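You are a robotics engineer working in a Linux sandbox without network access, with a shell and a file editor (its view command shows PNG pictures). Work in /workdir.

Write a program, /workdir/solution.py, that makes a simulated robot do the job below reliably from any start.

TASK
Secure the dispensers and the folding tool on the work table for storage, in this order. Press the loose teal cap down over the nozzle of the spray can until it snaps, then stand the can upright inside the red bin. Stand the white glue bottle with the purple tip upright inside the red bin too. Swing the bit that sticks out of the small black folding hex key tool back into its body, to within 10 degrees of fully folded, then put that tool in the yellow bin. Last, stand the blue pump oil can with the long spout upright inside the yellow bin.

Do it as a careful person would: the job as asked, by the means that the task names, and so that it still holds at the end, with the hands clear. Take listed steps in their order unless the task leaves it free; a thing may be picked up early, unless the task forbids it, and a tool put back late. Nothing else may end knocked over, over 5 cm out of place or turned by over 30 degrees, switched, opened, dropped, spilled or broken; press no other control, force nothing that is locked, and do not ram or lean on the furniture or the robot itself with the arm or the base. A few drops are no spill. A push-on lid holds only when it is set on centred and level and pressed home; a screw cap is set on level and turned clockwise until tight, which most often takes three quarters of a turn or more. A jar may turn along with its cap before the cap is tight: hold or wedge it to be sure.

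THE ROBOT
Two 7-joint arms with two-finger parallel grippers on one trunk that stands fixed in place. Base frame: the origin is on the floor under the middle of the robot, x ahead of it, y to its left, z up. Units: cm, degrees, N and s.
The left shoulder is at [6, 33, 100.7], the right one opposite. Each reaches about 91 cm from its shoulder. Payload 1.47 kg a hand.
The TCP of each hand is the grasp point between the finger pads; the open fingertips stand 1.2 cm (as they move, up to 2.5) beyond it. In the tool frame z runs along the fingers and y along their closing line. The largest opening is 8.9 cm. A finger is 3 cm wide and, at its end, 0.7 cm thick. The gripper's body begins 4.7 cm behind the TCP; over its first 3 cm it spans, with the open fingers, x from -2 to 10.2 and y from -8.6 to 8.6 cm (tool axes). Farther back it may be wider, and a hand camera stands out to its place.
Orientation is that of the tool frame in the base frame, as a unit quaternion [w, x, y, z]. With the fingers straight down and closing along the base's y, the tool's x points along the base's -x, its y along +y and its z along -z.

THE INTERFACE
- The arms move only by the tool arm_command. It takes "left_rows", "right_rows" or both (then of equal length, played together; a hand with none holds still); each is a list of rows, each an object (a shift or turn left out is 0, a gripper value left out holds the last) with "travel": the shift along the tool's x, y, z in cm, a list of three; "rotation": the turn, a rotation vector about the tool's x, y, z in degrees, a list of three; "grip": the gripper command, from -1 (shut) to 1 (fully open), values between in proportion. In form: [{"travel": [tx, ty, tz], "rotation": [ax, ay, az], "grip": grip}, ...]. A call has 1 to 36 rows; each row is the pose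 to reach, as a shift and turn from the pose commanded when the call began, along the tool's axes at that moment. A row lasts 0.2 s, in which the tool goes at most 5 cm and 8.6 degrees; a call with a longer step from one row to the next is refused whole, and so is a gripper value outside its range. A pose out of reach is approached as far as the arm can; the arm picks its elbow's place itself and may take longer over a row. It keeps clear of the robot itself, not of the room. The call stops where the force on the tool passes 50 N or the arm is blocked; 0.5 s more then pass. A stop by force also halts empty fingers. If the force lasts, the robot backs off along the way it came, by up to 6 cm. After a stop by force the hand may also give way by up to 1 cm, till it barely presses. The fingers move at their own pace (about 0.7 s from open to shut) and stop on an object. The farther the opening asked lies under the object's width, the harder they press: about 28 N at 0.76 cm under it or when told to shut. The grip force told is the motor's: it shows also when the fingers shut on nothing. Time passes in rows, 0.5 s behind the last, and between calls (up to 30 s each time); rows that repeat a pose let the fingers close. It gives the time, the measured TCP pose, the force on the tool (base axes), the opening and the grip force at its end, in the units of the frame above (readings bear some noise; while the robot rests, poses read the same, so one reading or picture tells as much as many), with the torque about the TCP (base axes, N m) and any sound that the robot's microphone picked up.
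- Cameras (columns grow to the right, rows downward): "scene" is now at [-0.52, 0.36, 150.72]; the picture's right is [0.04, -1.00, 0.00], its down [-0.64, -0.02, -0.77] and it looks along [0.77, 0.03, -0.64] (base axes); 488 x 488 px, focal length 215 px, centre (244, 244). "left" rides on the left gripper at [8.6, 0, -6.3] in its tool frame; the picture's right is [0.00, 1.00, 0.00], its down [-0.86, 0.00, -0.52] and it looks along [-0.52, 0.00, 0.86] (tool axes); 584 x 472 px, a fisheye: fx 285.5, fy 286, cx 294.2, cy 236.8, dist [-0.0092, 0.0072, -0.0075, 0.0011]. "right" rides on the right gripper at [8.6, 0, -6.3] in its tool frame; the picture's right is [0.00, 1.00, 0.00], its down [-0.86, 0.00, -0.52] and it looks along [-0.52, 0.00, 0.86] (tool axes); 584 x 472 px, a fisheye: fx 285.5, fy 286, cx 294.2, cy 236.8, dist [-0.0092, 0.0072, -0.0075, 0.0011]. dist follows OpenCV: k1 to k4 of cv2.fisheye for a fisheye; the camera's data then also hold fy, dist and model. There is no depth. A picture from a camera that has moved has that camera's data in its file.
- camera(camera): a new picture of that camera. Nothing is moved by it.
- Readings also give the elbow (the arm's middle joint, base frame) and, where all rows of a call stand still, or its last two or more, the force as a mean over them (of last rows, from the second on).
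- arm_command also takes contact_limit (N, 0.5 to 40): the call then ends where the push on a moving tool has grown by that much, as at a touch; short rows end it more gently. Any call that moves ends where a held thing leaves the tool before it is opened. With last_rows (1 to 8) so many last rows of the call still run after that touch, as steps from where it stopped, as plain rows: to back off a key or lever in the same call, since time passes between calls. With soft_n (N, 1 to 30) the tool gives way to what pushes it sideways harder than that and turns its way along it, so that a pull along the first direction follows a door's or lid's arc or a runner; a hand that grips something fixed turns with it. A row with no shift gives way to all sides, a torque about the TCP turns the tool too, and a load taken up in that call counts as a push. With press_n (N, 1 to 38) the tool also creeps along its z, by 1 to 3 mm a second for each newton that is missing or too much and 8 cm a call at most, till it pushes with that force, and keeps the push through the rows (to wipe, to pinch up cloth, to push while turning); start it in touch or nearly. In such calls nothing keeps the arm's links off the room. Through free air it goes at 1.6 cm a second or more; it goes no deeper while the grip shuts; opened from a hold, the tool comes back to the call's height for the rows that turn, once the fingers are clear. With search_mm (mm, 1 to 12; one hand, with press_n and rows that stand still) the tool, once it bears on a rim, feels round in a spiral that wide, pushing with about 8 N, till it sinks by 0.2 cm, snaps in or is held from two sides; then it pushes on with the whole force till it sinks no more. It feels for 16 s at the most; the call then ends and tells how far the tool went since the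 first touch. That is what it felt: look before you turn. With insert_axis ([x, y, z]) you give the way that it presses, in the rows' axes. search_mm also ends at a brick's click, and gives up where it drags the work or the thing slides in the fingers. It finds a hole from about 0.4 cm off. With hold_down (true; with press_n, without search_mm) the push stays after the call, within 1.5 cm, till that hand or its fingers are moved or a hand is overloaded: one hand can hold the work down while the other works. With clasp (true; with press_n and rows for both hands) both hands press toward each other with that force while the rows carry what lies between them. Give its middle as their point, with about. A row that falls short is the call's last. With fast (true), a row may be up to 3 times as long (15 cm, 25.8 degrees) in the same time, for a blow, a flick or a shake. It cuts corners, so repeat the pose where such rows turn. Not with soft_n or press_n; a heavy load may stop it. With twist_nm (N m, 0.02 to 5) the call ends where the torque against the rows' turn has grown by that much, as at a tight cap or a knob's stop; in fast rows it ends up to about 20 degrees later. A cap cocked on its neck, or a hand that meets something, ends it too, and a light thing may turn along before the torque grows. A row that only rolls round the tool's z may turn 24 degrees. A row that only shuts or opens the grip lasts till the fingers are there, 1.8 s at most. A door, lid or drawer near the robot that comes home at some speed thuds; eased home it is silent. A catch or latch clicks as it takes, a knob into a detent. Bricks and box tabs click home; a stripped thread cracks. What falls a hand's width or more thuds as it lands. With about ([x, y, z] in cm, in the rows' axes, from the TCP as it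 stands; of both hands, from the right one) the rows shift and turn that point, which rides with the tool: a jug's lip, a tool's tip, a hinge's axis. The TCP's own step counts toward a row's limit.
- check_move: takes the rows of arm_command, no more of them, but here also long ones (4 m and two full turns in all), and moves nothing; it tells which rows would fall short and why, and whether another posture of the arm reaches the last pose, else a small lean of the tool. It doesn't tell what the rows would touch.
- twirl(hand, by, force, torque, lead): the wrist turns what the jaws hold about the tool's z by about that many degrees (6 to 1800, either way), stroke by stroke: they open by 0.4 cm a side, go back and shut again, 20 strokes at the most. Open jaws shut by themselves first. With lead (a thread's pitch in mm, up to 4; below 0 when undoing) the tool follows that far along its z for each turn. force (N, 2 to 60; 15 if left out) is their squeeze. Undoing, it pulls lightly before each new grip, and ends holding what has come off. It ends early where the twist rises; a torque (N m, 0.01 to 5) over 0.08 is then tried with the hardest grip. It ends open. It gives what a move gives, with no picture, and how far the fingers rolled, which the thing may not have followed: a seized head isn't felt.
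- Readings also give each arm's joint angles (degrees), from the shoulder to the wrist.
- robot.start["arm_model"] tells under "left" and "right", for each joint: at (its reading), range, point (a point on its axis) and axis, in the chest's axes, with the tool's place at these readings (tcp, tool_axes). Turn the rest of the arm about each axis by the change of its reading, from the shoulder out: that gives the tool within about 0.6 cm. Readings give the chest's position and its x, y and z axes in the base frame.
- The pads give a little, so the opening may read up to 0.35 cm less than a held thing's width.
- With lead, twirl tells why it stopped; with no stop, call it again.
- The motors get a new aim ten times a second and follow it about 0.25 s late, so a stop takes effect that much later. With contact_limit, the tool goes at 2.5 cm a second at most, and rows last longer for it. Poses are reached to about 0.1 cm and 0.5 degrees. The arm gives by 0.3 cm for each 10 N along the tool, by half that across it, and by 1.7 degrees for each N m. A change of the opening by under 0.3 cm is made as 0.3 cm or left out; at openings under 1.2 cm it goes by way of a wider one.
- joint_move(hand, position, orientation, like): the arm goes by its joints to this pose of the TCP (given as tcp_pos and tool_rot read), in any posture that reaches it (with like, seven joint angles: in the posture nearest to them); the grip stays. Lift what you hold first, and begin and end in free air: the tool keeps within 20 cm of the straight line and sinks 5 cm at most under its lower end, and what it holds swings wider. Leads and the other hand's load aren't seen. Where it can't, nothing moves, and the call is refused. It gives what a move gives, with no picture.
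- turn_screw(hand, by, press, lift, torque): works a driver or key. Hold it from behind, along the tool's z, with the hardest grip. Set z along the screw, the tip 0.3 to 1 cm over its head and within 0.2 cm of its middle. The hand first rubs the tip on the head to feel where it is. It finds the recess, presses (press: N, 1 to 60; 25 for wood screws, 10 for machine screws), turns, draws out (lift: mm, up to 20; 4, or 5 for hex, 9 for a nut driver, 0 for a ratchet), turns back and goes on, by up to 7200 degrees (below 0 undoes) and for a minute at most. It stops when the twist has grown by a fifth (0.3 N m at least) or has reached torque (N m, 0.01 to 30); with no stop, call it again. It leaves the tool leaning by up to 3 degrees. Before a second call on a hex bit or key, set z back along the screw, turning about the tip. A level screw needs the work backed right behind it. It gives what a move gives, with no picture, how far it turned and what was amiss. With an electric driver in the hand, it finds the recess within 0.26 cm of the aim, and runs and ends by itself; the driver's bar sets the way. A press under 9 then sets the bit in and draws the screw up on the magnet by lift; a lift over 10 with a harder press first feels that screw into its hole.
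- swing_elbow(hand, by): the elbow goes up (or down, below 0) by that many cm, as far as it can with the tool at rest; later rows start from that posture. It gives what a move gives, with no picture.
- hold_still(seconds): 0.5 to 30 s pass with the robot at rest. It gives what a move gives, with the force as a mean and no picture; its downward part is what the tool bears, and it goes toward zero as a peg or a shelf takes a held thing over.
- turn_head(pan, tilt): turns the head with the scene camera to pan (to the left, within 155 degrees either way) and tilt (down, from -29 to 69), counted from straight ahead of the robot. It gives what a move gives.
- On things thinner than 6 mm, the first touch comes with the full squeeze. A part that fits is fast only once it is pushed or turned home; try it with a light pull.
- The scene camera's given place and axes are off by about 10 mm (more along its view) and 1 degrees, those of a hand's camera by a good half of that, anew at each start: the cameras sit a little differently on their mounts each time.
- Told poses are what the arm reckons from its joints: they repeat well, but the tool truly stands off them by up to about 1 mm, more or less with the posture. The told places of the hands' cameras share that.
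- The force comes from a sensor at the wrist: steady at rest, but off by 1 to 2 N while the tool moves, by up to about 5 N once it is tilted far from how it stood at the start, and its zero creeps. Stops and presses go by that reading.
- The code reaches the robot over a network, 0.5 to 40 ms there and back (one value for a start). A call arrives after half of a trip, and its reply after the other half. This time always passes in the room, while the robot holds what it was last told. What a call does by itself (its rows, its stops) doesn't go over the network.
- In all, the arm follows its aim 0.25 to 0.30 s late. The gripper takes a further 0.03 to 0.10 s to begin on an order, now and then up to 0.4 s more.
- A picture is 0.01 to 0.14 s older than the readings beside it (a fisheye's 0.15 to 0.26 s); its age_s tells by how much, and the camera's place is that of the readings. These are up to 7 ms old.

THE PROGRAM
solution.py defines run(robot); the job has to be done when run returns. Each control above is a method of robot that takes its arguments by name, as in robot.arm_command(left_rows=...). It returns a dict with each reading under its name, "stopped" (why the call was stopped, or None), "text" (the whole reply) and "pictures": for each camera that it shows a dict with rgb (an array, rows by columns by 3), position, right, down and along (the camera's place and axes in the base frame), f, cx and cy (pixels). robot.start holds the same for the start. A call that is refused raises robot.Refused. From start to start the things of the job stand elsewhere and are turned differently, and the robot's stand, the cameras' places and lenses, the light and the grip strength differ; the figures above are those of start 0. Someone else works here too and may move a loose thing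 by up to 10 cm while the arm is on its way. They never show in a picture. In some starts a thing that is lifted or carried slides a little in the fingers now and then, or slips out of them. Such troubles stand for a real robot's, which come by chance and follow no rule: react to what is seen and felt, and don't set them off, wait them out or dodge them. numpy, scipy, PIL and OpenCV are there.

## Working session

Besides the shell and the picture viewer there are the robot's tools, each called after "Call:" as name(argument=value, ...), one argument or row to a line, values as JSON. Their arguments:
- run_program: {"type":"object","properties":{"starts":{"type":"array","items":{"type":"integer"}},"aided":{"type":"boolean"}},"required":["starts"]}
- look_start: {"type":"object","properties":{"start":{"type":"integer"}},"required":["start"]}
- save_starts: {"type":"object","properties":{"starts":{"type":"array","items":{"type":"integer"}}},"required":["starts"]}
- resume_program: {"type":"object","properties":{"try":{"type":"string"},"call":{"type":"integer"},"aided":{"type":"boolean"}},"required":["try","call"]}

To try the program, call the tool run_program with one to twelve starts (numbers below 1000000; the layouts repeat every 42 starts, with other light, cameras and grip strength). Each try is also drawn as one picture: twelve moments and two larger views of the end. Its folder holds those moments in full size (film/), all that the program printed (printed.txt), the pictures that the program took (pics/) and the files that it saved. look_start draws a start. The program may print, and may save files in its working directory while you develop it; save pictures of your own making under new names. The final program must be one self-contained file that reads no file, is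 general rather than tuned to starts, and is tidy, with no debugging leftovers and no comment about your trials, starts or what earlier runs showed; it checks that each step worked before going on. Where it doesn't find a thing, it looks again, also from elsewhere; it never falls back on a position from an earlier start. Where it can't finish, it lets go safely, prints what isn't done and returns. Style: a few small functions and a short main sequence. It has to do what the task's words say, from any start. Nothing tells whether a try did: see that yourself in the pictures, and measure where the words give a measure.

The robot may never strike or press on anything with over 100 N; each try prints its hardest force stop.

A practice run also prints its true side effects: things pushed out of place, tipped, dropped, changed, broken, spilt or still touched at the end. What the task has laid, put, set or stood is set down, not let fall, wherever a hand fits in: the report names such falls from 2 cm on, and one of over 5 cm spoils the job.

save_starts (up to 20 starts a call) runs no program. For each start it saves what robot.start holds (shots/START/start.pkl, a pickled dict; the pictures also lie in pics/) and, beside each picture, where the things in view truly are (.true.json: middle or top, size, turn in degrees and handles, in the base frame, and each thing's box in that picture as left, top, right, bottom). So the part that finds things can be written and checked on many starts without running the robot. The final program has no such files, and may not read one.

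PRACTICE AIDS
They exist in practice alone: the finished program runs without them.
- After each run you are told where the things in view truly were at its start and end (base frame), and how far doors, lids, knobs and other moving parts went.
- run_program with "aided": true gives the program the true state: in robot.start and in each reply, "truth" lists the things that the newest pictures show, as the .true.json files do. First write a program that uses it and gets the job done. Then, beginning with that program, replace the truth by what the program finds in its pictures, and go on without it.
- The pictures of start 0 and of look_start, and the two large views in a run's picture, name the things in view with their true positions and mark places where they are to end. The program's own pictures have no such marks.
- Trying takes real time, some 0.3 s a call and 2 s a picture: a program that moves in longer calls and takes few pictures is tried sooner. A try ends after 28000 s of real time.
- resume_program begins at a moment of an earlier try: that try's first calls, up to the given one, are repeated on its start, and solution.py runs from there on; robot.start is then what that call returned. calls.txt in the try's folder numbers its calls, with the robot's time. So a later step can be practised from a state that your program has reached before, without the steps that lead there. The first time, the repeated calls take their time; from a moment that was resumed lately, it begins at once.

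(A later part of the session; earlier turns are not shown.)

```bash
cd /workdir && cat src/h_job.py
```

```text
# ---------------------------------------------------------------- picking and placing

class Lost(Trouble):
    """A thing is not where it should be, on the table or in the fingers."""


def spare_spots(bench, name, hand, grasp, yaws=range(0, 360, 30)):
    """Poses on the free table, away from its edge and where either hand can take a thing over."""
    x, y = (bench.free - [bench.area[0] + 17, 10]).T
    costs = np.hypot(np.maximum(x / 8, -x / 3), y / 15)
    feet = np.array([[[x, y, bench.height + 1]] for x, y in bench.free])
    best = np.argsort(costs + 9 * (room(feet, bench.without(name), bench.wall) < 3))[:40]
    return options((shift(*bench.free[k], bench.height) @ turn(z=yaw), costs[k]) for k in best for yaw in yaws)


def onward_spots(bench, name, hand, grasp):
    """Spare spots, best those at which the hand on the side of the thing's target can grip it."""
    spots, costs = spare_spots(bench, name, hand, grasp)
    arm = bench.hands[int(bench.things[TARGETS[name]][1, 3] < 0)].arm
    margins = np.max([arm.solve(shift(z=HOVER) @ spots @ onward.pose)[1] for onward in GRASPS[name]], 0)
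    return spots, costs + np.clip(6 - margins, 0, 6)


def side_spots(bench, name, hand, grasp):
    """Spare spots for the cap on its side, on which it cannot roll toward the table's edge."""
    spots, costs = spare_spots(bench, name, hand, grasp, (-20, 0, 20, 160, 180, 200))
    return spots @ shift(-2.3, 0, 3.3) @ turn(y=90), costs


def homes(bench, name, hand, grasp):
    return slots(name, bench.things[TARGETS[name]])


def hover_of(name):
    return HOVER if name == 'cap' else OVER_BIN


def goals(bench, name, hand, grasp, spots):
    """Rated poses of a hand that puts a thing on one of a kind of spots."""
    around = bench.without(name, 'can') if spots is homes else bench.without(name)
    skin = skin_of(name, grasp, grasp.width + 1)
    return rate(bench, hand, spots(bench, name, hand, grasp), grasp, skin, around, hover_of(name))


def best_goal(bench, hand, spots):
    """The pose in which a hand had best put its load down, or None."""
    move = best_move(options([(hand.pose, 0)]), goals(bench, hand.load[0], hand, hand.load[1], spots))
    return move and move[2]


def best_of(plans):
    """Of plans that begin with their merit, the rest of the best one; None if none will do."""
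    merit, *rest = max(plans, key=lambda found: found[0], default=[-np.inf])
    return rest if merit > -np.inf else None


def plan(bench, name, spots, grasps=None):
    """The hand, the grasp and the hand's pose with which a thing can be taken to a spot, or None."""
    plans = []
    for hand, grasp in itertools.product(bench.hands, grasps or GRASPS[name]):
        poses, merits = rate(bench, hand, stances(name, bench.things[name]), grasp, hand_points(grasp.width + 2),
                             bench.without(name))
        if len(poses) and (move := best_move((poses, merits), goals(bench, name, hand, grasp, spots))):
            plans.append((move[0], hand, grasp, move[1]))
    return best_of(plans)


def withdraw(bench, hand, pose, rise=HOVER):
    """Take a hand straight up from a pose and on to where it is over everything."""
    hover = shift(z=rise) @ pose
    hand.glide(hover, *column(hand.arm, hover, max(bench.height + CLEAR, hover[2, 3])), step=3)


def come_over(bench, hand, name, pose, opening):
    """Bring an empty hand from above to hover over a pose, and see that the thing is still there."""
    def stays(now):
        return now is not None and apart(was, now) < 1.8 and angle(was, now) < 12

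    was, hover = bench.things[name], shift(z=HOVER) @ pose
    way = column(hand.arm, hover, bench.height + CLEAR)[::-1]
    for sure in lean_of(was) > FALLEN, True:
        bench.park(bench.other(hand))
        hand.swing(way[0])
        hand.grip(opening)
        stopped = hand.glide(*way, hover, step=2.5)
        if not stopped and (sure or stays(bench.spot(name, [hand.look()], 12))):
            return
        withdraw(bench, hand, pose)
        bench.locate(name)
        if stopped or not stays(bench.things[name]):
            raise Lost(f'the {name} is not where it was seen')


def height_of(bench, hand):
    """How high over the table a hand holds its load."""
    return place(hand.pose @ np.linalg.inv(hand.load[1].pose), BULK[hand.load[0]])[:, 2].min() - bench.height


def let_go(bench, hand, rise=HOVER, backward=False):
    """Open the fingers, draw them back along themselves if asked to, and go up."""
    name, grasp = hand.load
    bench.things[name] = upright(name, hand.pose @ np.linalg.inv(grasp.pose))
    bench.things[name][2, 3] = bench.floor(name)
    hand.grip(max(hand.opening, grasp.width) + 1)
    hand.load = None
    if backward:
        hand.glide(hand.pose @ BACK, step=1.5)
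    withdraw(bench, hand, hand.pose, rise)


def lower(bench, hand):
    """Put the load down right where it is."""
    if hand.opening > EMPTY:
        hand.glide(shift(z=-height_of(bench, hand)) @ hand.pose, step=.3, contact_limit=3)
    let_go(bench, hand)


def check_hold(bench, hand, stopped=None):
    """Make sure that the load is in the fingers; where it has slid, put it down if the table is near."""
    name, grasp = hand.load
    if stopped or abs(hand.opening - grasp.width) > .6:
        hand.rest()
        hand.sag = SLID
        if hand.opening <= EMPTY or height_of(bench, hand) < 5:
            lower(bench, hand)
            raise Lost(f'the {name} is not in the fingers')


def grab(bench, name, hand, grasp, *way):
    """Come down round a thing along a way and shut the fingers."""
    come_over(bench, hand, name, way[0], grasp.width + 2)
    if hand.glide(*way, step=1, contact_limit=5):
        bench.tried.append(way[-1])
        withdraw(bench, hand, way[0])
        raise Lost(f'something is in the way to the {name}')
    hand.grip(0)
    hand.load, hand.sag = (name, grasp), 0


def pick(bench, name, hand, grasp, pose):
    """Grip a thing and see that it comes along."""
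    grab(bench, name, hand, grasp, pose)
    check_hold(bench, hand)
    check_hold(bench, hand, hand.glide(shift(z=LOW) @ pose, step=1))


def plan_righting(bench, name):
    """The hand, the grasp and the hand's way with which a fallen thing is best stood up, or None."""
    def worst(hand, poses, width):
        """For each row of poses, the merit of its worst."""
        flat, skin = poses.reshape(-1, 4, 4), hand_points(width + 1.2)
        merits = merits_of(bench, hand, shift(z=-.25) @ flat, skin, around, (0,)) - flat[:, 2, 2]
        return merits.reshape(poses.shape[:2]).min(1)

    pose, around, starts, plans = bench.things[name], bench.without(name), [], []
    ways, costs = options(rightings(name, pose, bench.floor(name)))
    gaps, inset = room(place(ways[:, 2:], BULK[name]), around, bench.wall), ways[:, -1, 0, 3] - bench.area[0]
    costs += 2 * np.maximum(1.5 - gaps, 0).mean(1) + np.maximum(9 - inset, 0) / 3 + 9 * (inset < 4)
    ways, costs = (x[np.argsort(costs + 9 * (gaps[:, -1] < .3))[:50]] for x in (ways, costs))
    for hand, (rank, (neck, width)) in itertools.product(bench.hands, enumerate(NECKS[name])):
        grasps, extra = neck_grasps(name, pose, neck, width)
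        first = pose @ grasps[:, 0]
        merits = worst(hand, np.stack([first, first @ BACK, shift(z=HOVER) @ first @ BACK], 1), width)
        starts += [(merit, hand, grasp, width) for merit, grasp in zip(merits - extra - rank / 2, grasps)]
    for merit, hand, grasp, width in sorted(starts, key=lambda found: -found[0])[:50]:
        poses = ways @ spread(grasp, 4)[[0, 1, 2, 3, 3, 3, 3]]
        merits = merit + worst(hand, np.concatenate([poses, poses[:, -1:] @ BACK], 1), width) - costs
        plans.append((merits.max(), hand, Grasp(grasp[1], width, 0), poses[np.argmax(merits)]))
    return best_of(plans)


def stand_up(bench, name, hand, grasp, way):
    """Raise a fallen thing by its neck, lightly held at first, and let go once it rests upright."""
    grab(bench, name, hand, grasp, way[0] @ BACK, way[0])
    for opening, part in (hand.opening - .2, way[1:4]), (0, way[4:]):
        hand.grip(opening)
        if hand.opening <= EMPTY or hand.glide(*part, step=2, contact_limit=20):
            break
    else:
        hand.rest()
        hand.glide(shift(z=-5) @ hand.pose, step=.3, contact_limit=3)
    let_go(bench, hand, backward=True)


def way_to(bench, hand, goal):
    """The rows to a goal that keep the load lowest and farthest from the table's edge."""
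    def risk(rows):
        feet = (rows @ np.linalg.inv(grasp.pose))[:, :3, 3] - [bench.area[0], 0, bench.height]
        fall = np.clip((feet[:, 2] - 3) / 8, .15, 1) * np.clip(3 - feet[:, 0] / 7, 1, 3) + 3 * (feet[:, 0] < 3)
        return fall.sum() + 10 * np.clip(1 - hand.arm.solve(rows)[1] / 4, 0, 3).sum()

    name, grasp = hand.load
    skin, skyline = skin_of(name, grasp, grasp.width), bench.skyline(name) + hand.sag
    direct, swell = arc(hand.arm, hand.pose, goal), np.minimum(3 - abs(np.linspace(-3, 3, 50)), 1)
    ways = [low_way(np.array([shift(bulge * part) for part in swell]) @ direct, skin, skyline)
            for bulge in range(-8, 25, 4)]
    return within_reach(hand.arm, min(ways, key=risk), grasp)


def carry(bench, hand, goal):
    for _ in range(3):
        target = shift(z=hand.sag) @ goal
        stopped = apart(hand.pose, target) > .5 and hand.follow(way_to(bench, hand, target))
        check_hold(bench, hand, stopped)
        if not stopped:
            return
    name = hand.load[0]
    lower(bench, hand)
    raise Lost(f'the arm is stopped while it carries the {name}')


def set_down(bench, hand, pose, rise, slack):
    """Bring the load to a pose and let go once it rests; gives False if it does not, or too high."""
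    carry(bench, hand, shift(z=LOW) @ pose)
    touched = hand.glide(shift(z=-1.5) @ pose, step=.3, contact_limit=3)
    check_hold(bench, hand)
    if touched and hand.pose[2, 3] - pose[2, 3] < slack + hand.sag:
        let_go(bench, hand, rise)
        return True
    hand.glide(shift(z=rise) @ pose, step=2)
    hand.sag = SLID
    return False


def put_aside(bench, hand, spots=spare_spots):
    """Put the load on a spare spot."""
    for _ in range(4):
        goal = best_goal(bench, hand, spots)
        if goal is None:
            break
        if set_down(bench, hand, goal, HOVER, slack=3):
            return
        bench.free = bench.free[np.linalg.norm(bench.free - goal[:2, 3], axis=1) > 8]
    raise Trouble(f'there is no place to put the {hand.load[0]} down')


def target_stays(bench, hand, hover):
    """Look past the load at its target, if need be also from over it, and take down its place."""
    name, grasp = hand.load
    target, views = TARGETS[name], []
    back = shift(*-10 * np.cross(hover[:3, 1], [0, 0, -1]) + [0, 0, 5]) @ hover
    for pose in hand.pose, hover, back:
        carry(bench, hand, pose)
        views.append(hand.look(place(np.linalg.inv(grasp.pose), BULK[name])))
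        now = bench.spot(target, views, 13)
        if now is not None and apart(bench.things[target], now) < .9:
            return True
    if now is not None:
        bench.note(target, now)
    return False


def put_home(bench, hand):
    """Take the load to its target, following that if it has been moved; gives whether it worked."""
    name = hand.load[0]
    rise = hover_of(name)
    for _ in range(3):
        goal = best_goal(bench, hand, homes)
        if goal is not None and target_stays(bench, hand, shift(z=rise) @ goal):
            return set_down(bench, hand, goal, rise, slack=1.2 if name == 'cap' else 3)
    return False


def relocate(bench, name, spots=spare_spots):
    """Take a thing to one of a kind of spots; gives False if no hand can."""
    if found := plan(bench, name, spots):
        pick(bench, name, *found)
        bench.tried.append(found[2])
        put_aside(bench, found[0], spots)
    return bool(found)


def make_room(bench, name):
    """Move a small thing that stands near this one, and is not stowed yet, out of the way."""
    bench.free = bench.free[np.linalg.norm(bench.free - bench.things[name][:2, 3], axis=1) > NEAR]
    for other in sorted(bench.without(name), key=lambda other: apart(bench.things[other], bench.things[name])):
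        if other in GRASPS and not bench.stowed(other) and apart(bench.things[other], bench.things[name]) < NEAR:
            bench.locate(other)
            if relocate(bench, other):
                return
    raise Trouble(f'no hand can get at the {name}')


def plan_dragging(bench, name):
    """The hand, its pose and the pull that take a lying thing to open table, or None.

    The tool on its edge is pulled across its length, so that it tips over; a round thing is pulled
    along it, so that it does not roll away. On a curved top the fingers press behind the middle.
    """
    pose, around, plans = bench.things[name], bench.without(name), []
    body = place(pose, BULK[name])
    middle = body.mean(0)
    foot = shift(*middle[:2]) @ turn(z=yaw_of(pose) + 90 if name == 'tool' else yaw_of(leaning(pose)))
    top = min(body[:, 2].max(), middle[2] + 4)
    presses = ((.6, 15), (.6, 30), (1.3, 45)) if name == 'tool' else ((-1, 15), (-1, 30), (-1, 45))
    flat = name == 'glue' or lean_of(pose) < FALLEN
    bearings = range(0, 360, 30) if flat else (-30, 0, 30, 150, 180, 210)
    for hand, bearing, length in itertools.product(bench.hands, bearings, (4, 7)):
        frame = foot @ turn(z=bearing)
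        pull = shift(*frame[:3, 0] * length)
        poses, costs = options((frame @ shift(off) @ turn(z=yaw) @ press_at(top, tilt).pose, tilt / 40)
                               for yaw in range(0, 360, 30) for off, tilt in presses)
        merits = np.min([merits_of(bench, hand, ends, hand_points(0), around, (HOVER, 0))
                         for ends in (poses, pull @ poses)], 0) - costs
        if merits.max() > -np.inf and room(place(pull, body), around, bench.wall) > .5:
            best = poses[np.argmax(merits)]
            ring = place(pull @ foot, lathe((6 if name == 'tool' else 11, bench.height + 1)))
            merit = merits.max() + 3 * room(ring[:, None], around, bench.wall).mean() + length / 4
            merit -= np.linalg.norm(bench.free - ring.mean(0)[:2], axis=1).min() / 3
            merit -= max(bench.area[0] + 12 - ring[:, 0].mean(), 0)
            merit -= 2 * shortfall(pull[None], body, bench.height + bench.clutter)[0]
            merit -= sum(2 * (apart(pull @ best, end) < 4) for end in bench.tried)
            plans.append((merit, hand, best, pull))
    return best_of(plans)


def drag(bench, name, hand, pose, pull):
    """Draw a thing along with the shut fingertips on its top."""
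    come_over(bench, hand, name, pose, 0)
    bench.tried.append(pull @ pose)
    if hand.glide(shift(z=-1.5) @ pose, step=.3, contact_limit=3):
        hand.glide(pull @ hand.pose, step=.3, press_n=4)
        bench.things[name] = pull @ bench.things[name]
    withdraw(bench, hand, hand.pose)


def liftable(bench, name):
    return name == 'cap' or lean_of(bench.things[name]) < 25


def rearrange(bench, name):
    """Bring a thing that no hand can take where it has to go into a better state or place."""
    lean = lean_of(bench.things[name])
    if liftable(bench, name) and relocate(bench, name, onward_spots):
        return
    if found := name in NECKS and lean > FALLEN and plan_righting(bench, name):
        stand_up(bench, name, *found)
    elif found := (name == 'tool' or name in NECKS and lean > 65) and plan_dragging(bench, name):
        drag(bench, name, *found)
    else:
        make_room(bench, name)


def move(bench, name):
    """Take a thing to its home, or do what has to come before that; gives whether it is home."""
    if found := liftable(bench, name) and plan(bench, name, homes):
        pick(bench, name, *found)
        if put_home(bench, found[0]):
            return True
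        put_aside(bench, found[0])
    else:
        rearrange(bench, name)
    return False


# ---------------------------------------------------------------- the steps of the job

def come_to_cap(bench, grasps, yaws, opening):
    """Hover over the cap on the can; gives the hand and the pose to go down to."""
    choices = options((bench.things['capped can'] @ turn(z=yaw), 0) for yaw in yaws)
    plans = [(merit, hand, pose) for hand, grasp in itertools.product(bench.hands, grasps)
             for pose, merit in zip(*rate(bench, hand, choices, grasp, hand_points(opening),
                                          bench.without('capped can')))]
    if not plans:
        raise Trouble('no hand can get at the cap')
    hand, pose = best_of(plans)
    come_over(bench, hand, 'capped can', pose, opening)
    return hand, pose


def press_cap(bench):
    """Press on the cap with shut fingers, and harder if no snap has been heard."""
    hand, pose = come_to_cap(bench, PRESSES, range(0, 360, 15), 0)
    hand.glide(shift(z=2) @ pose)
    hand.glide(shift(z=-3) @ pose, step=.15, contact_limit=18)
    if not bench.heard('snap'):
        hand.glide(shift(z=-3) @ pose, step=.15, contact_limit=20)
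    withdraw(bench, hand, pose)


def centre_cap(bench, heading):
    """Line the cap up with the can by closing the fingers lightly on both."""
    yaws = [heading + side + yaw for side in (0, 180) for yaw in range(-30, 31, 15)]
    hand, pose = come_to_cap(bench, GRASPS['capped can'], yaws, 8.8)
    if not hand.glide(pose, step=1, contact_limit=5):
        hand.grip(6)
        hand.grip(8.8)
    withdraw(bench, hand, pose)


def fetch_cap(bench):
    """Bring the cap to the can; one that is upside down is first laid on its side."""
    views, pose = bench.locate('cap'), bench.things['cap']
    if lean_of(pose) > FALLEN or hollow_sign(views, pose) < .25:
        move(bench, 'cap')
    elif not relocate(bench, 'cap', side_spots):
        rearrange(bench, 'cap')


def cap_is_on(bench):
    """Look whether the cap is on the can, and take the two down as one thing or as two."""
    if 'capped can' in bench.things:
        bench.things['can'] = bench.things['cap'] = bench.things.pop('capped can')
    views = bench.locate('can')
    if share(views, 'teal', place(bench.things['can'], [lathe((2, 15), (2, 17))])).mean() > .6:
        del bench.things['cap']
        bench.things['capped can'] = bench.things.pop('can')
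    return 'capped can' in bench.things


def cap_can(bench):
    """Set the cap on the can and press it until it snaps."""
    presses = 0
    for _ in range(16):
        with contextlib.suppress(Lost):
            if not cap_is_on(bench):
                fetch_cap(bench)
                continue
            if presses:
                centre_cap(bench, 90 * presses + 45)
            press_cap(bench)
            if bench.heard('snap'):
                return
            presses += 1
    raise Trouble('the cap could not be snapped on the can')


# The shut fingertips of the pushing hand, in the tool's frame: they come over the bit, push it
# down and round the hinge, and end under the body.
SWEEP = np.array([shift(*HINGE) @ shift(ahead, 0, up) @ turn(y=-55) @ shift(z=-finger_reach(0)) for ahead, up in (
    (13, 1), (7, 4.2), (3.2, 4.2), (3.2, 0), (2.9, -1.3), (2.3, -2.3), (1.2, -3), (-1, -3.2), (-3.2, -3))])
FOLDED = 1.8    # how far the fingertips rise from there to a bit that is all the way in
BIT_SEEN, KEYS_SEEN = .17, .21


def upper_side(upturned):
    """The tool's own frame in that of the tool as it lies."""
    return shift(z=HINGE[2]) @ turn(x=180 * upturned) @ shift(z=-HINGE[2])


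def tipped_up(bench, holder, grasp, spots, upturned):
    """Over each spot, the lowest pose of the tool, nose up, in which it can be folded; and its cost."""
    pushes, pusher = upper_side(upturned) @ SWEEP[[0, 2, 5, -1]], bench.other(holder)
    skin = np.vstack([BULK['tool'], place(grasp.pose, hand_points(4.1)[::5]), *place(pushes, hand_points(0)[::5])])
    skyline, frames, costs = bench.skyline('tool') - LOW + 1, [], []
    for pitch in (0, 20, 40) if upturned else (45, 57, 68):
        poses = spots @ turn(y=-pitch)
        poses[:, 2, 3] += shortfall(poses, skin, skyline)
        margins = np.min([holder.arm.solve(poses @ grasp.pose)[1], pusher.arm.solve(poses @ pushes[-1])[1],
                          pusher.arm.solve(shift(z=ABOVE) @ poses @ pushes[0])[1]], 0)
        frames.append(poses)
        costs.append((poses[:, 2, 3] - bench.height) / 3 + np.maximum(10 - margins, 0))
    return np.array(frames)[np.argmin(costs, 0), range(len(spots))], np.min(costs, 0)


def folding_spots(bench, name, hand, grasp, upturned):
    """Spare spots on which the tool's hinge points toward the other hand, and it can be folded."""
    spots, costs = spare_spots(bench, name, hand, grasp, np.arange(-30, 31, 15) - 90 * hand.arm.sign)
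    if upturned:
        grasp = TAIL_GRASPS[0]
        costs -= merits_of(bench, hand, spots @ grasp.pose, hand_points(6.1), bench.without(name), (HOVER, 0))
    costs += tipped_up(bench, hand, grasp, spots, upturned)[1]
    return spots, np.where(costs < 25, costs, np.inf)


def sweep(pusher, frame):
    """Swing the bit round and press it in; gives whether it went in all the way."""
    way = frame @ SWEEP
    if pusher.glide(*way[1:], step=.7, contact_limit=8):
        pusher.glide(*way[max(np.argmin(apart(way, pusher.pose)) - 1, 0)::-1], step=1)
        return False
    pusher.glide(frame @ shift(z=3) @ SWEEP[-1], step=.2, contact_limit=4)
    depth = apart(way[-1], pusher.pose)
    pusher.glide(way[-1], step=.25)     # a sudden release could jolt the bit out again
    pusher.glide(way[-1] @ BACK, way[0], step=2)
    return abs(depth - FOLDED) < .45


def fold(bench, holder, spot, upturned):
    """Tip the tool up over a spot and fold it with the other hand; gives whether the bit is felt to be in."""
    pusher, grasp = bench.other(holder), holder.load[1]
    tipped = tipped_up(bench, holder, grasp, spot[None] @ np.linalg.inv(grasp.pose), upturned)[0][0]
    ready = tipped @ upper_side(upturned) @ SWEEP[0]
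    carry(bench, holder, shift(z=LOW) @ spot)
    pusher.grip(0)
    carry(bench, holder, tipped @ grasp.pose)
    stopped = pusher.swing(shift(z=ABOVE) @ ready) or pusher.glide(ready, step=2, contact_limit=8)
    folded = not stopped and sweep(pusher, tipped @ upper_side(upturned))
    pusher.glide(shift(z=ABOVE) @ ready)
    bench.park(pusher)
    check_hold(bench, holder)
    return folded


def fold_tool(bench, upturned):
    """Pick the tool up and fold it, or do what has to come before that; gives whether it is folded."""
    flat, spots = lean_of(bench.things['tool']) < FALLEN, functools.partial(folding_spots, upturned=upturned)
    if found := flat and plan(bench, 'tool', spots, TAIL_GRASPS if upturned else None):
        pick(bench, 'tool', *found)
        return fold(bench, found[0], best_goal(bench, found[0], spots), upturned)
    if not (flat and upturned and relocate(bench, 'tool', spots)):
        rearrange(bench, 'tool')
    return False


def is_home(bench, name):
    return bench.inside(name, TARGETS[name]) and lean_of(bench.things[name]) < FALLEN


def stow_tool(bench):
    """Fold the tool and set it down in its bin; it is folded anew after a fall, unless on its back."""
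    folded = shaken = placed = False
    for _ in range(30):
        bench.locate('yellow bin')
        views, pose = bench.locate('tool'), bench.things['tool']
        upturned = key_sign(views, pose, -1) > KEYS_SEEN
        folded = folded and (upturned or not shaken) and bit_sign(views, pose) < BIT_SEEN
        if folded and placed and is_home(bench, 'tool'):
            return
        try:
            placed = folded and move(bench, 'tool')
            folded, shaken = folded or fold_tool(bench, upturned), False
            for hand in bench.busy():
                put_aside(bench, hand)
        except Lost:
            placed, shaken = False, True
    raise Trouble('the tool could not be folded and put in the yellow bin')


def stow(bench, name):
    """Set a thing down in its bin, and again until it is seen to stand there."""
    for _ in range(15):
        bench.locate(TARGETS[name])
        bench.locate(name)
        with contextlib.suppress(Lost):
            if move(bench, name) and bench.locate(name) and is_home(bench, name):
                return
    raise Trouble(f'the {name} could not be put in the {TARGETS[name]}')


def stow_glue(bench):
    """Stow the glue, and see that the can beside it has stayed upright."""
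    stow(bench, 'glue')
    bench.locate('capped can')
    if not is_home(bench, 'capped can'):
        stow(bench, 'capped can')


def clear_hands(bench):
    """Set down whatever is still held, and take the hands away."""
    for set_free in put_aside, lower:
        for hand in bench.busy():
            with contextlib.suppress(Trouble, hand.robot.Refused):
                set_free(bench, hand)
    for hand in bench.hands:
        with contextlib.suppress(Trouble, hand.robot.Refused):
            bench.park(hand)


def run(robot):
    bench = Bench(robot)
    steps = [('finding the things', Bench.survey),
             ('capping the spray can', cap_can),
             ('standing the can in the red bin', lambda bench: stow(bench, 'capped can')),
             ('standing the glue in the red bin', stow_glue),
             ('folding the tool and putting it in the yellow bin', stow_tool),
             ('standing the oil can in the yellow bin', lambda bench: stow(bench, 'oil can'))]
    for done, (_, step) in enumerate(steps):
        try:
            step(bench)
        except Exception as trouble:    # whatever it is, the hands have to let go safely
            print(f'Stopped: {trouble}. Not done:', '; '.join(what for what, _ in steps[done:]))
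            break
    clear_hands(bench)
```

```bash
cd /workdir && cat src/a_head.py src/b_view.py
```

```text
"""Cap the spray can, fold the hex key tool and put four things away in two bins.

Lengths are in cm, angles in degrees; a pose is a 4 x 4 matrix in the base frame.
"""
import contextlib
import functools
import itertools
from collections import namedtuple

import cv2
import numpy as np
from scipy.ndimage import binary_fill_holes, gaussian_filter
from scipy.optimize import least_squares
from scipy.spatial import ConvexHull
from scipy.spatial.transform import Rotation, Slerp


class Trouble(Exception):
    """A step did not work."""


# ---------------------------------------------------------------- geometry

def shift(x=0.0, y=0.0, z=0.0):
    pose = np.eye(4)
    pose[:3, 3] = x, y, z
    return pose


def turn(x=0.0, y=0.0, z=0.0):
    pose = np.eye(4)
    pose[:3, :3] = Rotation.from_rotvec([x, y, z], degrees=True).as_matrix()
    return pose


def place(pose, points):
    """Points given in the frame of a pose (or of a stack of poses), in the outer frame."""
    return np.asarray(points) @ np.swapaxes(pose[..., :3, :3], -1, -2) + pose[..., None, :3, 3]


def yaw_of(pose):
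    return np.degrees(np.arctan2(pose[1, 0], pose[0, 0]))


def lean_of(pose):
    return np.degrees(np.arccos(np.clip(pose[..., 2, 2], -1, 1)))


def apart(a, b):
    return np.linalg.norm((a - b)[..., :3, 3], axis=-1)


def pointing(heading, tilt):
    """Fingers down, then raised by tilt toward heading, with the camera on the upper side."""
    return turn(z=heading) @ turn(y=-tilt) @ turn(x=180)


def lathe(*profile):
    """Points of a round body, from (radius, height) pairs."""
    angles = np.radians(np.arange(0, 360, 7.5))
    return np.array([(r * np.cos(a), r * np.sin(a), z) for r, z in profile for a in angles])


def tube(a, b):
    """Points of a piece of the oil can's spout."""
    ball = lathe(*((.38 * np.cos(t), .38 * np.sin(t)) for t in np.linspace(-1.5, 1.5, 7)))[::4]
    return np.vstack([ball + a, ball + b])


def block(*levels):
    """Corners of a box, from (half length, half width, height) triples."""
    return np.array([(a * i, b * j, z) for a, b, z in levels for i in (-1, 1) for j in (-1, 1)])


# ---------------------------------------------------------------- what things look like
# A thing's frame lies in the middle of its foot. Its x points to a bin's low front, to the
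# hex tool's hinge and to the oil can's handle.

WOOD_HUE = 15   # in warmer light, the warm hues are shifted back until the table has this one
HUES = {'red': (-14, 7, .55), 'wood': (7, 27, .33), 'brass': (27, 55, .3), 'yellow': (33, 55, .5),
        'teal': (155, 198, .25), 'blue': (208, 240, .28), 'purple': (255, 310, .28)}
CAP_SEAT = 13.0     # height of the cap's lower edge once it has snapped on
BIN_FLOOR = 0.4
ROUND = ('cap', 'can', 'capped can')
TARGETS = {'cap': 'can', 'capped can': 'red bin', 'glue': 'red bin', 'tool': 'yellow bin',
           'oil can': 'yellow bin'}
HINGE = np.array([3.35, 0.0, 1.1])
SPOUT = np.array([(-1, 0, 14.7), (-2, 0, 16.1), (-4, 0, 17.4), (-6, 0, 17.9), (-8, 0, 18.2),
                  (-10, 0, 18.2), (-11.8, 0, 18.2)])
BIN = [block((11.4, 7.1, 0), (11.55, 7.25, 6.6)), block((.1, 7.1, 0), (.4, 7.4, 12.5)) - [11.3, 0, 0],
       *(block((11.4, .1, 0), (11.7, .4, 12.5)) + [0, y, 0] for y in (-7, 7))]
SHOULDER = np.vstack([lathe((1.4, 12.9)), *(lathe((2.1, 7.5), (2.1, 9.3)) + [x, 0, 0] for x in (-1.2, 1.2))])
CAP = lathe((3.28, 0), (3.2, 4.35), (3.0, 4.6))

# Convex parts, each with its colour.
OUTLINES = {
    'cap': [('teal', CAP)],
    'can': [('tin', lathe((3.3, .2), (3.3, 12.6), (2.7, 13.6), (1.6, 14.6)))],
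    'capped can': [('teal', CAP + [0, 0, CAP_SEAT]), ('pale', lathe((3.3, .2), (3.3, CAP_SEAT)))],
    'glue': [('purple', lathe((1.5, 13), (1.5, 14.7), (.2, 16.8))), ('pale', SHOULDER)],
    'tool': [('grey', block((3.6, 1.95, .7), (3.6, 1.95, 1.8)))],
    'tool on edge': [('grey', block((3.7, .95, .2), (3.7, .95, 3.9)))],
    'oil can': [('blue', lathe((3.9, .2), (3.9, 7), (2, 9.3))),
                ('brass', lathe((1.95, 9.4), (1.95, 11.1))),
                ('brass', tube(*SPOUT[:2])), ('brass', tube(*SPOUT[3::2]))],
    'red bin': [('red', part) for part in BIN],
    'yellow bin': [('yellow', part) for part in BIN],
}
BANDS = {'capped can': [('teal', lathe((3.3, .6), (3.3, 1.9)))]}     # they tell which way a thing lies
# Level cuts (colour, height, half length, half width); a cut as long as it is wide is round.
CUTS = {
    'cap': [('teal', .5, 3.2, 3.2), ('teal', 4.3, 3.2, 3.2)],
    'can': [('tin', 3, 3.2, 3.2), ('tin', 7, 3.2, 3.2), ('tin', 11, 3.2, 3.2), ('pale', 14, 2, 2)],
    'capped can': [('pale', 5, 3.2, 3.2), ('teal', 13.5, 3.2, 3.2), ('teal', 17.3, 3.2, 3.2)],
    'glue': [('purple', 13, 1.5, 1.5), ('purple', 14.6, 1.5, 1.5)],
    'tool': [('grey', 1.2, 3.8, 2), ('dark', 1.2, 3.8, 2)],
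    'tool on edge': [('grey', 1, 3.8, 1.1), ('grey', 3.4, 3.8, 1.1)],
    'oil can': [('blue', 1, 3.8, 3.8), ('blue', 6.5, 3.8, 3.8)],
    'red bin': [('red', .5, 11.4, 7.1), ('red', 12, 11.7, 7.4)],
    'yellow bin': [('yellow', .5, 11.4, 7.1), ('yellow', 12, 11.7, 7.4)],
}


# ---------------------------------------------------------------- pictures

class View:
    """A picture of a hand's fisheye camera, with its colour masks."""

    def __init__(self, picture, mount, opening, load=None):
        self.picture = picture
        self.focal = np.array([picture['f'], picture['fy']])
        self.centre = np.array([picture['cx'], picture['cy']])
        axes = np.column_stack([picture[key] for key in ('right', 'down', 'along')])
        self.told = shift(*picture['position'])
        self.told[:3, :3] = Rotation.from_matrix(axes).as_matrix()
        self.remount(mount)
        self.rgb = cv2.GaussianBlur(picture['rgb'].astype(np.float32) / 255, (0, 0), .7)
        self.seen = self.unhidden(opening, load)
        self.masks = self.colours()

    def remount(self, mount):
        """Correct the told camera pose by the mount's error (a shift and a turn)."""
        self.pose = self.told @ shift(*mount[:3]) @ turn(*mount[3:])
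        self.origin = self.pose[:3, 3]

    def bend(self, angle):
        return angle * np.polyval([*self.picture['dist'][::-1], 1], angle ** 2)

    def lens(self, local):
        radius = np.hypot(local[..., 0], local[..., 1]) + 1e-9
        angle = np.minimum(np.arctan2(radius, local[..., 2]), 1.5)
        return local[..., :2] * (self.bend(angle) / radius)[..., None] * self.focal + self.centre - .5

    def project(self, points):
        return self.lens((points - self.origin) @ self.pose[:3, :3])

    def rays(self, pixels):
        flat = (pixels + .5 - self.centre) / self.focal
        radius = np.linalg.norm(flat, axis=-1, keepdims=True) + 1e-9
        angles = np.linspace(0, 1.5, 600)
        angle = np.interp(radius, self.bend(angles), angles)
        return np.concatenate([flat / radius * np.sin(angle), np.cos(angle)], -1) @ self.pose[:3, :3].T

    def unhidden(self, opening, load):
        """Where the picture shows neither the lens's rim nor the hand or the points of its load."""
        rows, columns = self.rgb.shape[:2]
        seen = np.zeros((rows, columns), np.uint8)
        cv2.circle(seen, tuple(int(c) for c in self.centre), 290, 255, -1)
        seen[int(.87 * rows):] = 0
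        camera = shift(8.65, 0, -6.3) @ turn(y=-31.2) @ turn(z=90)
        for part in [*hand_parts(opening)[:6], *([] if load is None else [load])]:
            pixels = self.lens(place(np.linalg.inv(camera), part)).astype(np.int32)
            cv2.fillConvexPoly(seen, cv2.convexHull(pixels), 0)
        return cv2.erode(seen, np.ones((19, 29), np.uint8))

    def colours(self):
        hue, saturation, value = cv2.split(cv2.cvtColor(self.rgb, cv2.COLOR_RGB2HSV))
        hue = (hue + 40) % 360 - 40
        warm = hue[(hue > 7) & (hue < 27) & (saturation > .33) & (self.seen > 0)]
        hue -= (hue < 60) * np.clip(np.median(np.r_[warm, WOOD_HUE]) - WOOD_HUE, 0, 4)
        masks = {name: (hue > low) & (hue <= high) & (saturation > least) & (value > .06)
                 for name, (low, high, least) in HUES.items()}
        level, depth = (np.median(x[masks['wood']]) if masks['wood'].any() else .5 for x in (value, saturation))
        in_bin, tint, light = (cv2.medianBlur(np.uint8(255 * x), 91) / 255
                               for x in (masks['yellow'], saturation, value))
        tinted = (in_bin > 0) & ((value < .58 * light) | (saturation < .72 * tint))
        masks['grey'] = (saturation < .33) | (value < .3 * level) | tinted
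        masks['dark'] = (saturation < .42) & (value < .7 * level) | tinted & (value < light)
        masks['pale'] = (saturation < .72 * depth) & (value > .6 * level)
        masks['tin'] = masks['pale'] | masks['teal']
        return {name: mask * self.seen for name, mask in masks.items()}


def sample(image, pixels):
    """The values, from 0 to 1, of a picture or a mask at a 2-D array of pixels."""
    pixels = pixels.astype(np.float32)
    values = cv2.remap(image, pixels[..., 0], pixels[..., 1], cv2.INTER_LINEAR)
    return values / np.float32(255 if image.dtype == np.uint8 else 1)


def share(views, colour, points):
    """For a 2-D array of points: in what share of the views each has this colour."""
    hits, seen = 0, .2
    for view in views:
        pixels = view.project(points)
        hits = hits + sample(view.masks[colour], pixels)
        seen = seen + sample(view.seen, pixels)
    return hits / seen


def matches(views):
    """Pairs of views with the pixels that show the same spots."""
    sift = cv2.SIFT_create(2500, contrastThreshold=.015, enable_precise_upscale=True)
    features = []
    for view in views:
        grey = cv2.createCLAHE(3, (6, 6)).apply(cv2.cvtColor(view.picture['rgb'], cv2.COLOR_RGB2GRAY))
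        keys, marks = sift.detectAndCompute(grey, view.seen)
        features.append((view, np.array([key.pt for key in keys]), marks))
    for (a, at_a, marks_a), (b, at_b, marks_b) in itertools.combinations(features, 2):
        good = [(m.queryIdx, m.trainIdx) for m, n in cv2.BFMatcher().knnMatch(marks_a, marks_b, k=2)
                if m.distance < .75 * n.distance]
        if len(good) > 5:
            i, j = np.transpose(good)
            _, miss, far = triangulate(a, b, at_a[i], at_b[j])
            keep = (abs(miss) < 12) & (far > 12) & (far < 150)
            yield a, b, at_a[i[keep]], at_b[j[keep]]


def triangulate(a, b, pixels_a, pixels_b):
    """Where rays meet, by how many pixels they miss each other, and how far away."""
    ray_a, ray_b, base = a.rays(pixels_a), b.rays(pixels_b), b.origin - a.origin
    normal = np.cross(ray_a, ray_b)
    square = (normal ** 2).sum(1) + 1e-9
    far_a = (np.cross(base, ray_b) * normal).sum(1) / square
    far_b = (np.cross(base, ray_a) * normal).sum(1) / square
    points = (a.origin + ray_a * far_a[:, None] + b.origin + ray_b * far_b[:, None]) / 2
    miss = normal @ base / np.sqrt(square) / np.hypot(far_a, far_b) * a.focal[0]
    return points, miss, np.minimum(far_a, far_b)


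def calibrate(views):
    """The mount's error that makes one camera's views agree, and the spots they then show."""
    pairs = list(matches(views))

    def misses(mount):
        for view in views:
            view.remount(mount)
        return np.concatenate([triangulate(*pair)[1] for pair in pairs] + [mount / 2])

    mount = np.zeros(6)
    for scale in (2, .5):
        mount = least_squares(misses, mount, bounds=(-2.5, 2.5), loss='cauchy', f_scale=scale).x
    agree = abs(misses(mount)[:-6]) < 1
    return mount, np.vstack([triangulate(*pair)[0] for pair in pairs])[agree]


def table_height(points):
    counts, edges = np.histogram(points[:, 2], np.arange(40, 100, .5))
    height = edges[np.argmax(np.convolve(counts, [1, 1, 1], 'same'))] + .25
    for band in (1, .4):
        height = np.median(points[abs(points[:, 2] - height) < band, 2])
    return height


# ---------------------------------------------------------------- finding things

def stencil(length, width, yaw, cell):
    """Filters that take the mean of a cut's inside and of the rim round it."""
    half = int((np.hypot(length, width) + 2) / cell)
    x, y = np.mgrid[-half:half + 1, -half:half + 1] * cell
    c, s = np.cos(np.radians(yaw)), np.sin(np.radians(yaw))
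    along, across = abs(c * x + s * y) - length, abs(c * y - s * x) - width
    out = np.hypot(x, y) - width if length == width else np.maximum(along, across)
    inside, rim = out < 0, (out > .3) & (out < 1.8)
    ends, sides = rim & (along > across), rim & (along <= across)
    return inside / inside.sum(), (ends / ends.sum() + sides / sides.sum()) / 2


def search(name, views, height, area, taken):
    """Upright poses in an area (x from, x to, y from, y to) that suit the views, the best first.

    Much in the room is as pale as the bare can, so a wide search for it gives more of them.
    """
    cell, solid = (.8, 4) if 'bin' in name else (.4, 0)
    x, y = np.meshgrid(np.arange(*area[:2], cell), np.arange(*area[2:], cell), indexing='ij')
    cuts = [(*(share(views, tint, np.dstack([x, y, 0 * x + height + z])) for tint in (colour, 'wood')), size)
            for colour, z, *size in CUTS[name]]

    def score(yaw, own, table, size):
        inside, rim = stencil(*size, yaw, cell)
        contrast = cv2.filter2D(own, -1, inside - rim, borderType=cv2.BORDER_REPLICATE)
        return contrast + solid * cv2.filter2D(own / 3 - table, -1, inside)

    yaws = np.arange(0, 180 if 'tool' in name or 'bin' in name else 1, 6)
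    scores = np.array([sum(score(yaw, *cut) for cut in cuts) for yaw in yaws])
    for pose in taken:
        scores[:, np.hypot(x - pose[0, 3], y - pose[1, 3]) < 4.5] = -np.inf
    least, wide = scores.max() - .5 * abs(scores.max()), name == 'can' and len(views) > 4
    for _ in range(12 if wide else 4):
        k, i, j = np.unravel_index(np.argmax(scores), scores.shape)
        if wide or scores[k, i, j] >= least:
            yield shift(x[i, j], y[i, j], height) @ turn(z=yaws[k])
        alike = abs((yaws - yaws[k] + 90) % 180 - 90) < 45
        scores[alike[:, None, None] & (np.hypot(x - x[i, j], y - y[i, j]) < 5)] = -np.inf


def blobs(views, colour, radius, height, area):
    """The middles of the blobs of a colour and size over an area, the plainest first."""
    points = np.moveaxis(np.mgrid[area[0]:area[1], area[2]:area[3], height + 1:height + 19], 0, -1)
    own = share(views, colour, points.reshape(len(points), -1, 3)).reshape(points.shape[:3]) ** 3
    scores = gaussian_filter(own, radius / 2) - gaussian_filter(own, radius)
    for _ in range(3):
        middle = points.reshape(-1, 3)[np.argmax(scores)]
        scores[np.linalg.norm(points - middle, axis=3) < 6] = -1
        yield middle


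def scatter(points, dice, count=70):
    """Random points just under the surface of a convex part."""
    faces = points[ConvexHull(points).simplices]
    sizes = np.linalg.norm(np.cross(faces[:, 1] - faces[:, 0], faces[:, 2] - faces[:, 0]), axis=1)
    chosen = dice.choice(faces, count, p=sizes / sizes.sum()) * dice.dirichlet([1, 1, 1], count)[..., None]
    return .95 * chosen.sum(1) + .05 * points.mean(0)


def search_fallen(name, views, height, area):
    """Leaning or lying poses in which a thing's parts cover their colours, found by random trials."""
    def score(poses):
        own = [share(views, tint, place(poses, points)).mean(1) for tint, points in parts]
        lowest = place(poses, foot)[..., 2].min(1)
        bare = share(views, 'wood', place(poses, foot)).mean(1)
        return own[0] + 1.5 * np.sqrt(own).mean(0) - bare / 3 - abs(lowest - height) / 15

    dice, (colour, first), foot = np.random.default_rng(0), OUTLINES[name][0], BULK[name][:48:3]
    parts = [(tint, scatter(points, dice)) for tint, points in OUTLINES[name] + BANDS.get(name, [])]
    for middle in 2 * list(blobs(views, colour, np.ptp(first, axis=0).mean() / 2, height, area)):
        poses, centred = shift(*middle)[None], shift(*-first.mean(0))
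        for reach, swing in (.8, 150), (.9, 30), (.7, 15), (.5, 8), (.3, 4), (.2, 2):
            steps = np.tile(np.eye(4), (3000, 1, 1))
            steps[:, :3, 3] = dice.normal(0, reach, (3000, 3))
            steps[:, :3, :3] = Rotation.from_rotvec(dice.normal(0, swing, (3000, 3)), degrees=True).as_matrix()
            poses = dice.choice(poses, 3000) @ steps
            poses = poses[np.argsort(-score(poses @ centred))[:40]]
        yield poses[0] @ centred


def contour(view, pose, points):
    """Evenly spread points of a convex part's outline, in the thing's own frame."""
    local = place(pose, points) - view.origin
    axes = np.linalg.svd(local.mean(0)[None])[2]
    flat = local @ axes.T
    corners = points[ConvexHull(flat[:, 1:] / flat[:, :1]).vertices]
    corners = np.vstack([corners, corners[:1]])
    run = np.r_[0, np.cumsum(np.linalg.norm(np.diff(corners, axis=0), axis=1))]
    return np.column_stack([np.interp(np.linspace(0, run[-1], 90, endpoint=False), run, column)
                            for column in corners.T])


def outline(view, pose, parts):
    """Points of the outline that convex parts have together, their pixels and their normals there."""
    rims = np.array([contour(view, pose, points) for points in parts])
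    pixels = view.project(place(pose, rims))
    normals = (np.roll(pixels, 1, 1) - np.roll(pixels, -1, 1))[..., ::-1] * [1, -1]
    normals /= np.linalg.norm(normals, axis=2, keepdims=True) + 1e-9
    normals *= np.sign(((pixels - pixels.mean(1, keepdims=True)) * normals).sum((1, 2), keepdims=True))
    covered = np.zeros(view.seen.shape, np.uint8)
    for polygon in pixels:
        cv2.fillPoly(covered, [polygon.round().astype(np.int32)], 1)
    outer = sample(covered, pixels + 2.5 * normals) == 0
    return rims[outer], pixels[outer], normals[outer]


def edges(view, pose, colour, parts, window):
    """Outline points, their normals in the picture and the colour's edge near each of them."""
    rim, pixels, normals = outline(view, pose, [points for tint, points in parts if tint == colour])
    steps = np.arange(-window - 3, window + 3.1, .5)
    lines = pixels[:, None] + steps[:, None] * normals[:, None]
    rgb, mask = sample(view.rgb, lines), sample(view.masks[colour], lines)
    contrast = np.linalg.norm(rgb[:, 8:-4] - rgb[:, 4:-8], axis=2)
    border = np.clip(mask[:, :-12] - mask[:, 12:], 0, 1)
    best = np.argmax(contrast * (border + .1) * np.exp(-.5 * (steps[6:-6] / window) ** 2), axis=1)
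    each = np.arange(len(rim))
    seen = sample(view.seen, lines).min(1) > .5
    keep = seen & (border[each, best] > .5)
    return rim[keep], normals[keep], lines[each, best + 6][keep], seen.sum()


def fit(parts, pose, views, free):
    """Move a pose along its free axes (0-2 shifts, 3-5 turns) onto the edges in the views.

    Gives the pose and the share of the visible outline that lies on an edge.
    """
    def moved(values):
        step = np.zeros(6)
        step[list(free)] = values
        return pose @ shift(*step[:3]) @ turn(*step[3:] * 10)

    def misses(values):
        trial = moved(values)
        return np.concatenate([((view.project(place(trial, rim)) - edge) * normals).sum(1)
                               for view, rim, normals, edge, _ in found] + [values])

    for window in (10, 6, 3, 2):
        found = [(view, *edges(view, pose, colour, parts, window)) for view in views for colour in dict(parts)]
        result = least_squares(misses, np.zeros(len(free)), loss='cauchy', f_scale=window / 3)
        pose = moved(result.x)
    return pose, (abs(result.fun[:-len(free)]) < 2).sum() / (sum(part[-1] for part in found) + 20)


def bit_sign(views, pose):
    """How plainly the views show a thin line where the tool's bit would stick out."""
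    x, y = np.mgrid[4.5:6.8:.15, -1.05:.66:.05]
    signs = []
    for view in views:
        pixels = view.project(place(pose, np.dstack([x, y, 0 * x + HINGE[2]])))
        light = np.log(sample(view.rgb, pixels) + .06)
        rise, fall = light[:, 7:-7] - light[:, :-14], light[:, 7:-7] - light[:, 14:]
        ridge = np.linalg.norm(np.minimum(abs(rise), abs(fall)) * (rise * fall > 0), axis=2)
        if sample(view.seen, pixels[:, 7:-7]).min() > .5:
            signs.append(np.median(ridge, 0).max())
    return np.mean(signs or [0])


def key_sign(views, pose, x):
    """How plainly the views show the stripes of the tool's keys across its top at x."""
    x, y = np.mgrid[x - .55:x + .55:.1, -1.3:1.31:.08]
    tops = [sample(view.rgb, view.project(place(pose, np.dstack([x, y, 0 * x + 1.7])))) for view in views]
    light = np.log(np.mean(tops, 3) + .05).mean(1)
    return np.std(light - gaussian_filter(light, (0, 5)), 1).mean()


def hollow_sign(views, pose):
    """How much less teal the middle of the cap looks than its rim, as it does upside down."""
    rings = place(pose, [lathe((1, 2.3)), lathe((2.9, 4.3))])
    middle, rim = np.mean([sample(view.rgb, view.project(rings)) @ [-1, 1, 0] for view in views], (0, 2))
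    return 1 - middle / max(rim, .01)


def front_sign(view, pose, colour):
    """How plainly a view shows a bin's front: its label from outside, its notch from inside."""
    z, y = np.meshgrid([2, 4.6, 9, 11], np.arange(-4.5, 4.6, .5), indexing='ij')
    pixels = view.project(place(pose, np.dstack([0 * y + 11.6, y, z])))
    foot, label, notch, top = sample(view.masks[colour], pixels)
    ahead = (np.linalg.inv(pose) @ view.pose)[0, 3] - 11.6
    signs = foot * notch * (1 - label) if ahead > 0 else label * (1 - notch) * (1 - top)
    return (signs * sample(view.seen, pixels).min(0)).mean() * min(abs(ahead) / 15, 1)


def facing(name, pose, views):
    """How well the views agree with the way that a thing is turned."""
    if 'tool' in name:
        return bit_sign(views, pose) + key_sign(views, pose, -2.6) + key_sign(views, pose, -1)
    if name == 'oil can':
        return share(views, 'brass', place(pose, np.linspace(SPOUT[:-1], SPOUT[1:], 4))).mean()
    if name == 'glue':
        ends, sides = share(views, 'pale', place(pose, [block((2.7, .7, 9.3)), block((.7, 2.7, 9.3))]))
        return (ends - sides).mean()
    return np.mean([front_sign(view, pose, name.split()[0]) for view in views])


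def rolled(name, pose, views):
    """A pose turned about its own axis to where it suits the views best."""
    return max((pose @ turn(z=yaw) for yaw in range(0, 360, 2)), key=lambda trial: facing(name, trial, views))


def recognise(name, views, height, area, taken, expected=None):
    """A thing's pose in the views, and the share of its outline that they show there."""
    def kept(pose):
        return 0 if expected is None else .05 * (angle(pose, expected) < 45) + .1 * (apart(pose, expected) < 2)

    def vacant(pose):
        return kept(pose) > .09 or all(apart(pose, other) > 3 for other in taken)

    def best(guesses):
        fits = [fit(OUTLINES[name], guess, views, free) for guess in guesses]
        return max(((pose, quality * vacant(pose)) for pose, quality in fits),
                   key=lambda found: found[1] + kept(found[0]))

    free = (0, 1) if name in ROUND else (0, 1, 3, 4, 5) if name == 'oil can' else (0, 1, 5)
    guesses = list(search(name, views, height, area, taken))
    if name in ('oil can', 'glue'):
        guesses = [rolled(name, fit(OUTLINES[name][:1], guesses[0], views, (0, 1))[0], views)]
    pose, quality = best(guesses + [expected] * (expected is not None))
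    if 'bin' in name:
        pose, quality = best(pose @ shift(x) @ turn(z=yaw) for x in (0, -2.5, 2.5) for yaw in (0, 180))
    if name not in (*ROUND, 'oil can'):
        pose = max(pose, pose @ turn(z=180), key=lambda p: facing(name, p, views) + kept(p))
    return pose, quality


def recognise_fallen(name, views, height, area):
    """The same for a thing that may lean or lie."""
    if name == 'tool':
        pose, quality = recognise('tool on edge', views, height, area, [])
        return pose @ shift(0, 1.1, 2.05) @ turn(x=90), quality
    free, fits = range(5 if name in ROUND else 6), []
    for guess in search_fallen(name, views, height, area):
        fits.append(fit(OUTLINES[name], guess, views, free))
        if name == 'oil can':
            guess = rolled(name, fit(OUTLINES[name][:2], guess, views, range(5))[0], views)
        else:
            guess = fits[-1][0]
        fits.append(fit(OUTLINES[name], guess, views, free))
    return max(fits, key=lambda found: found[1])
```

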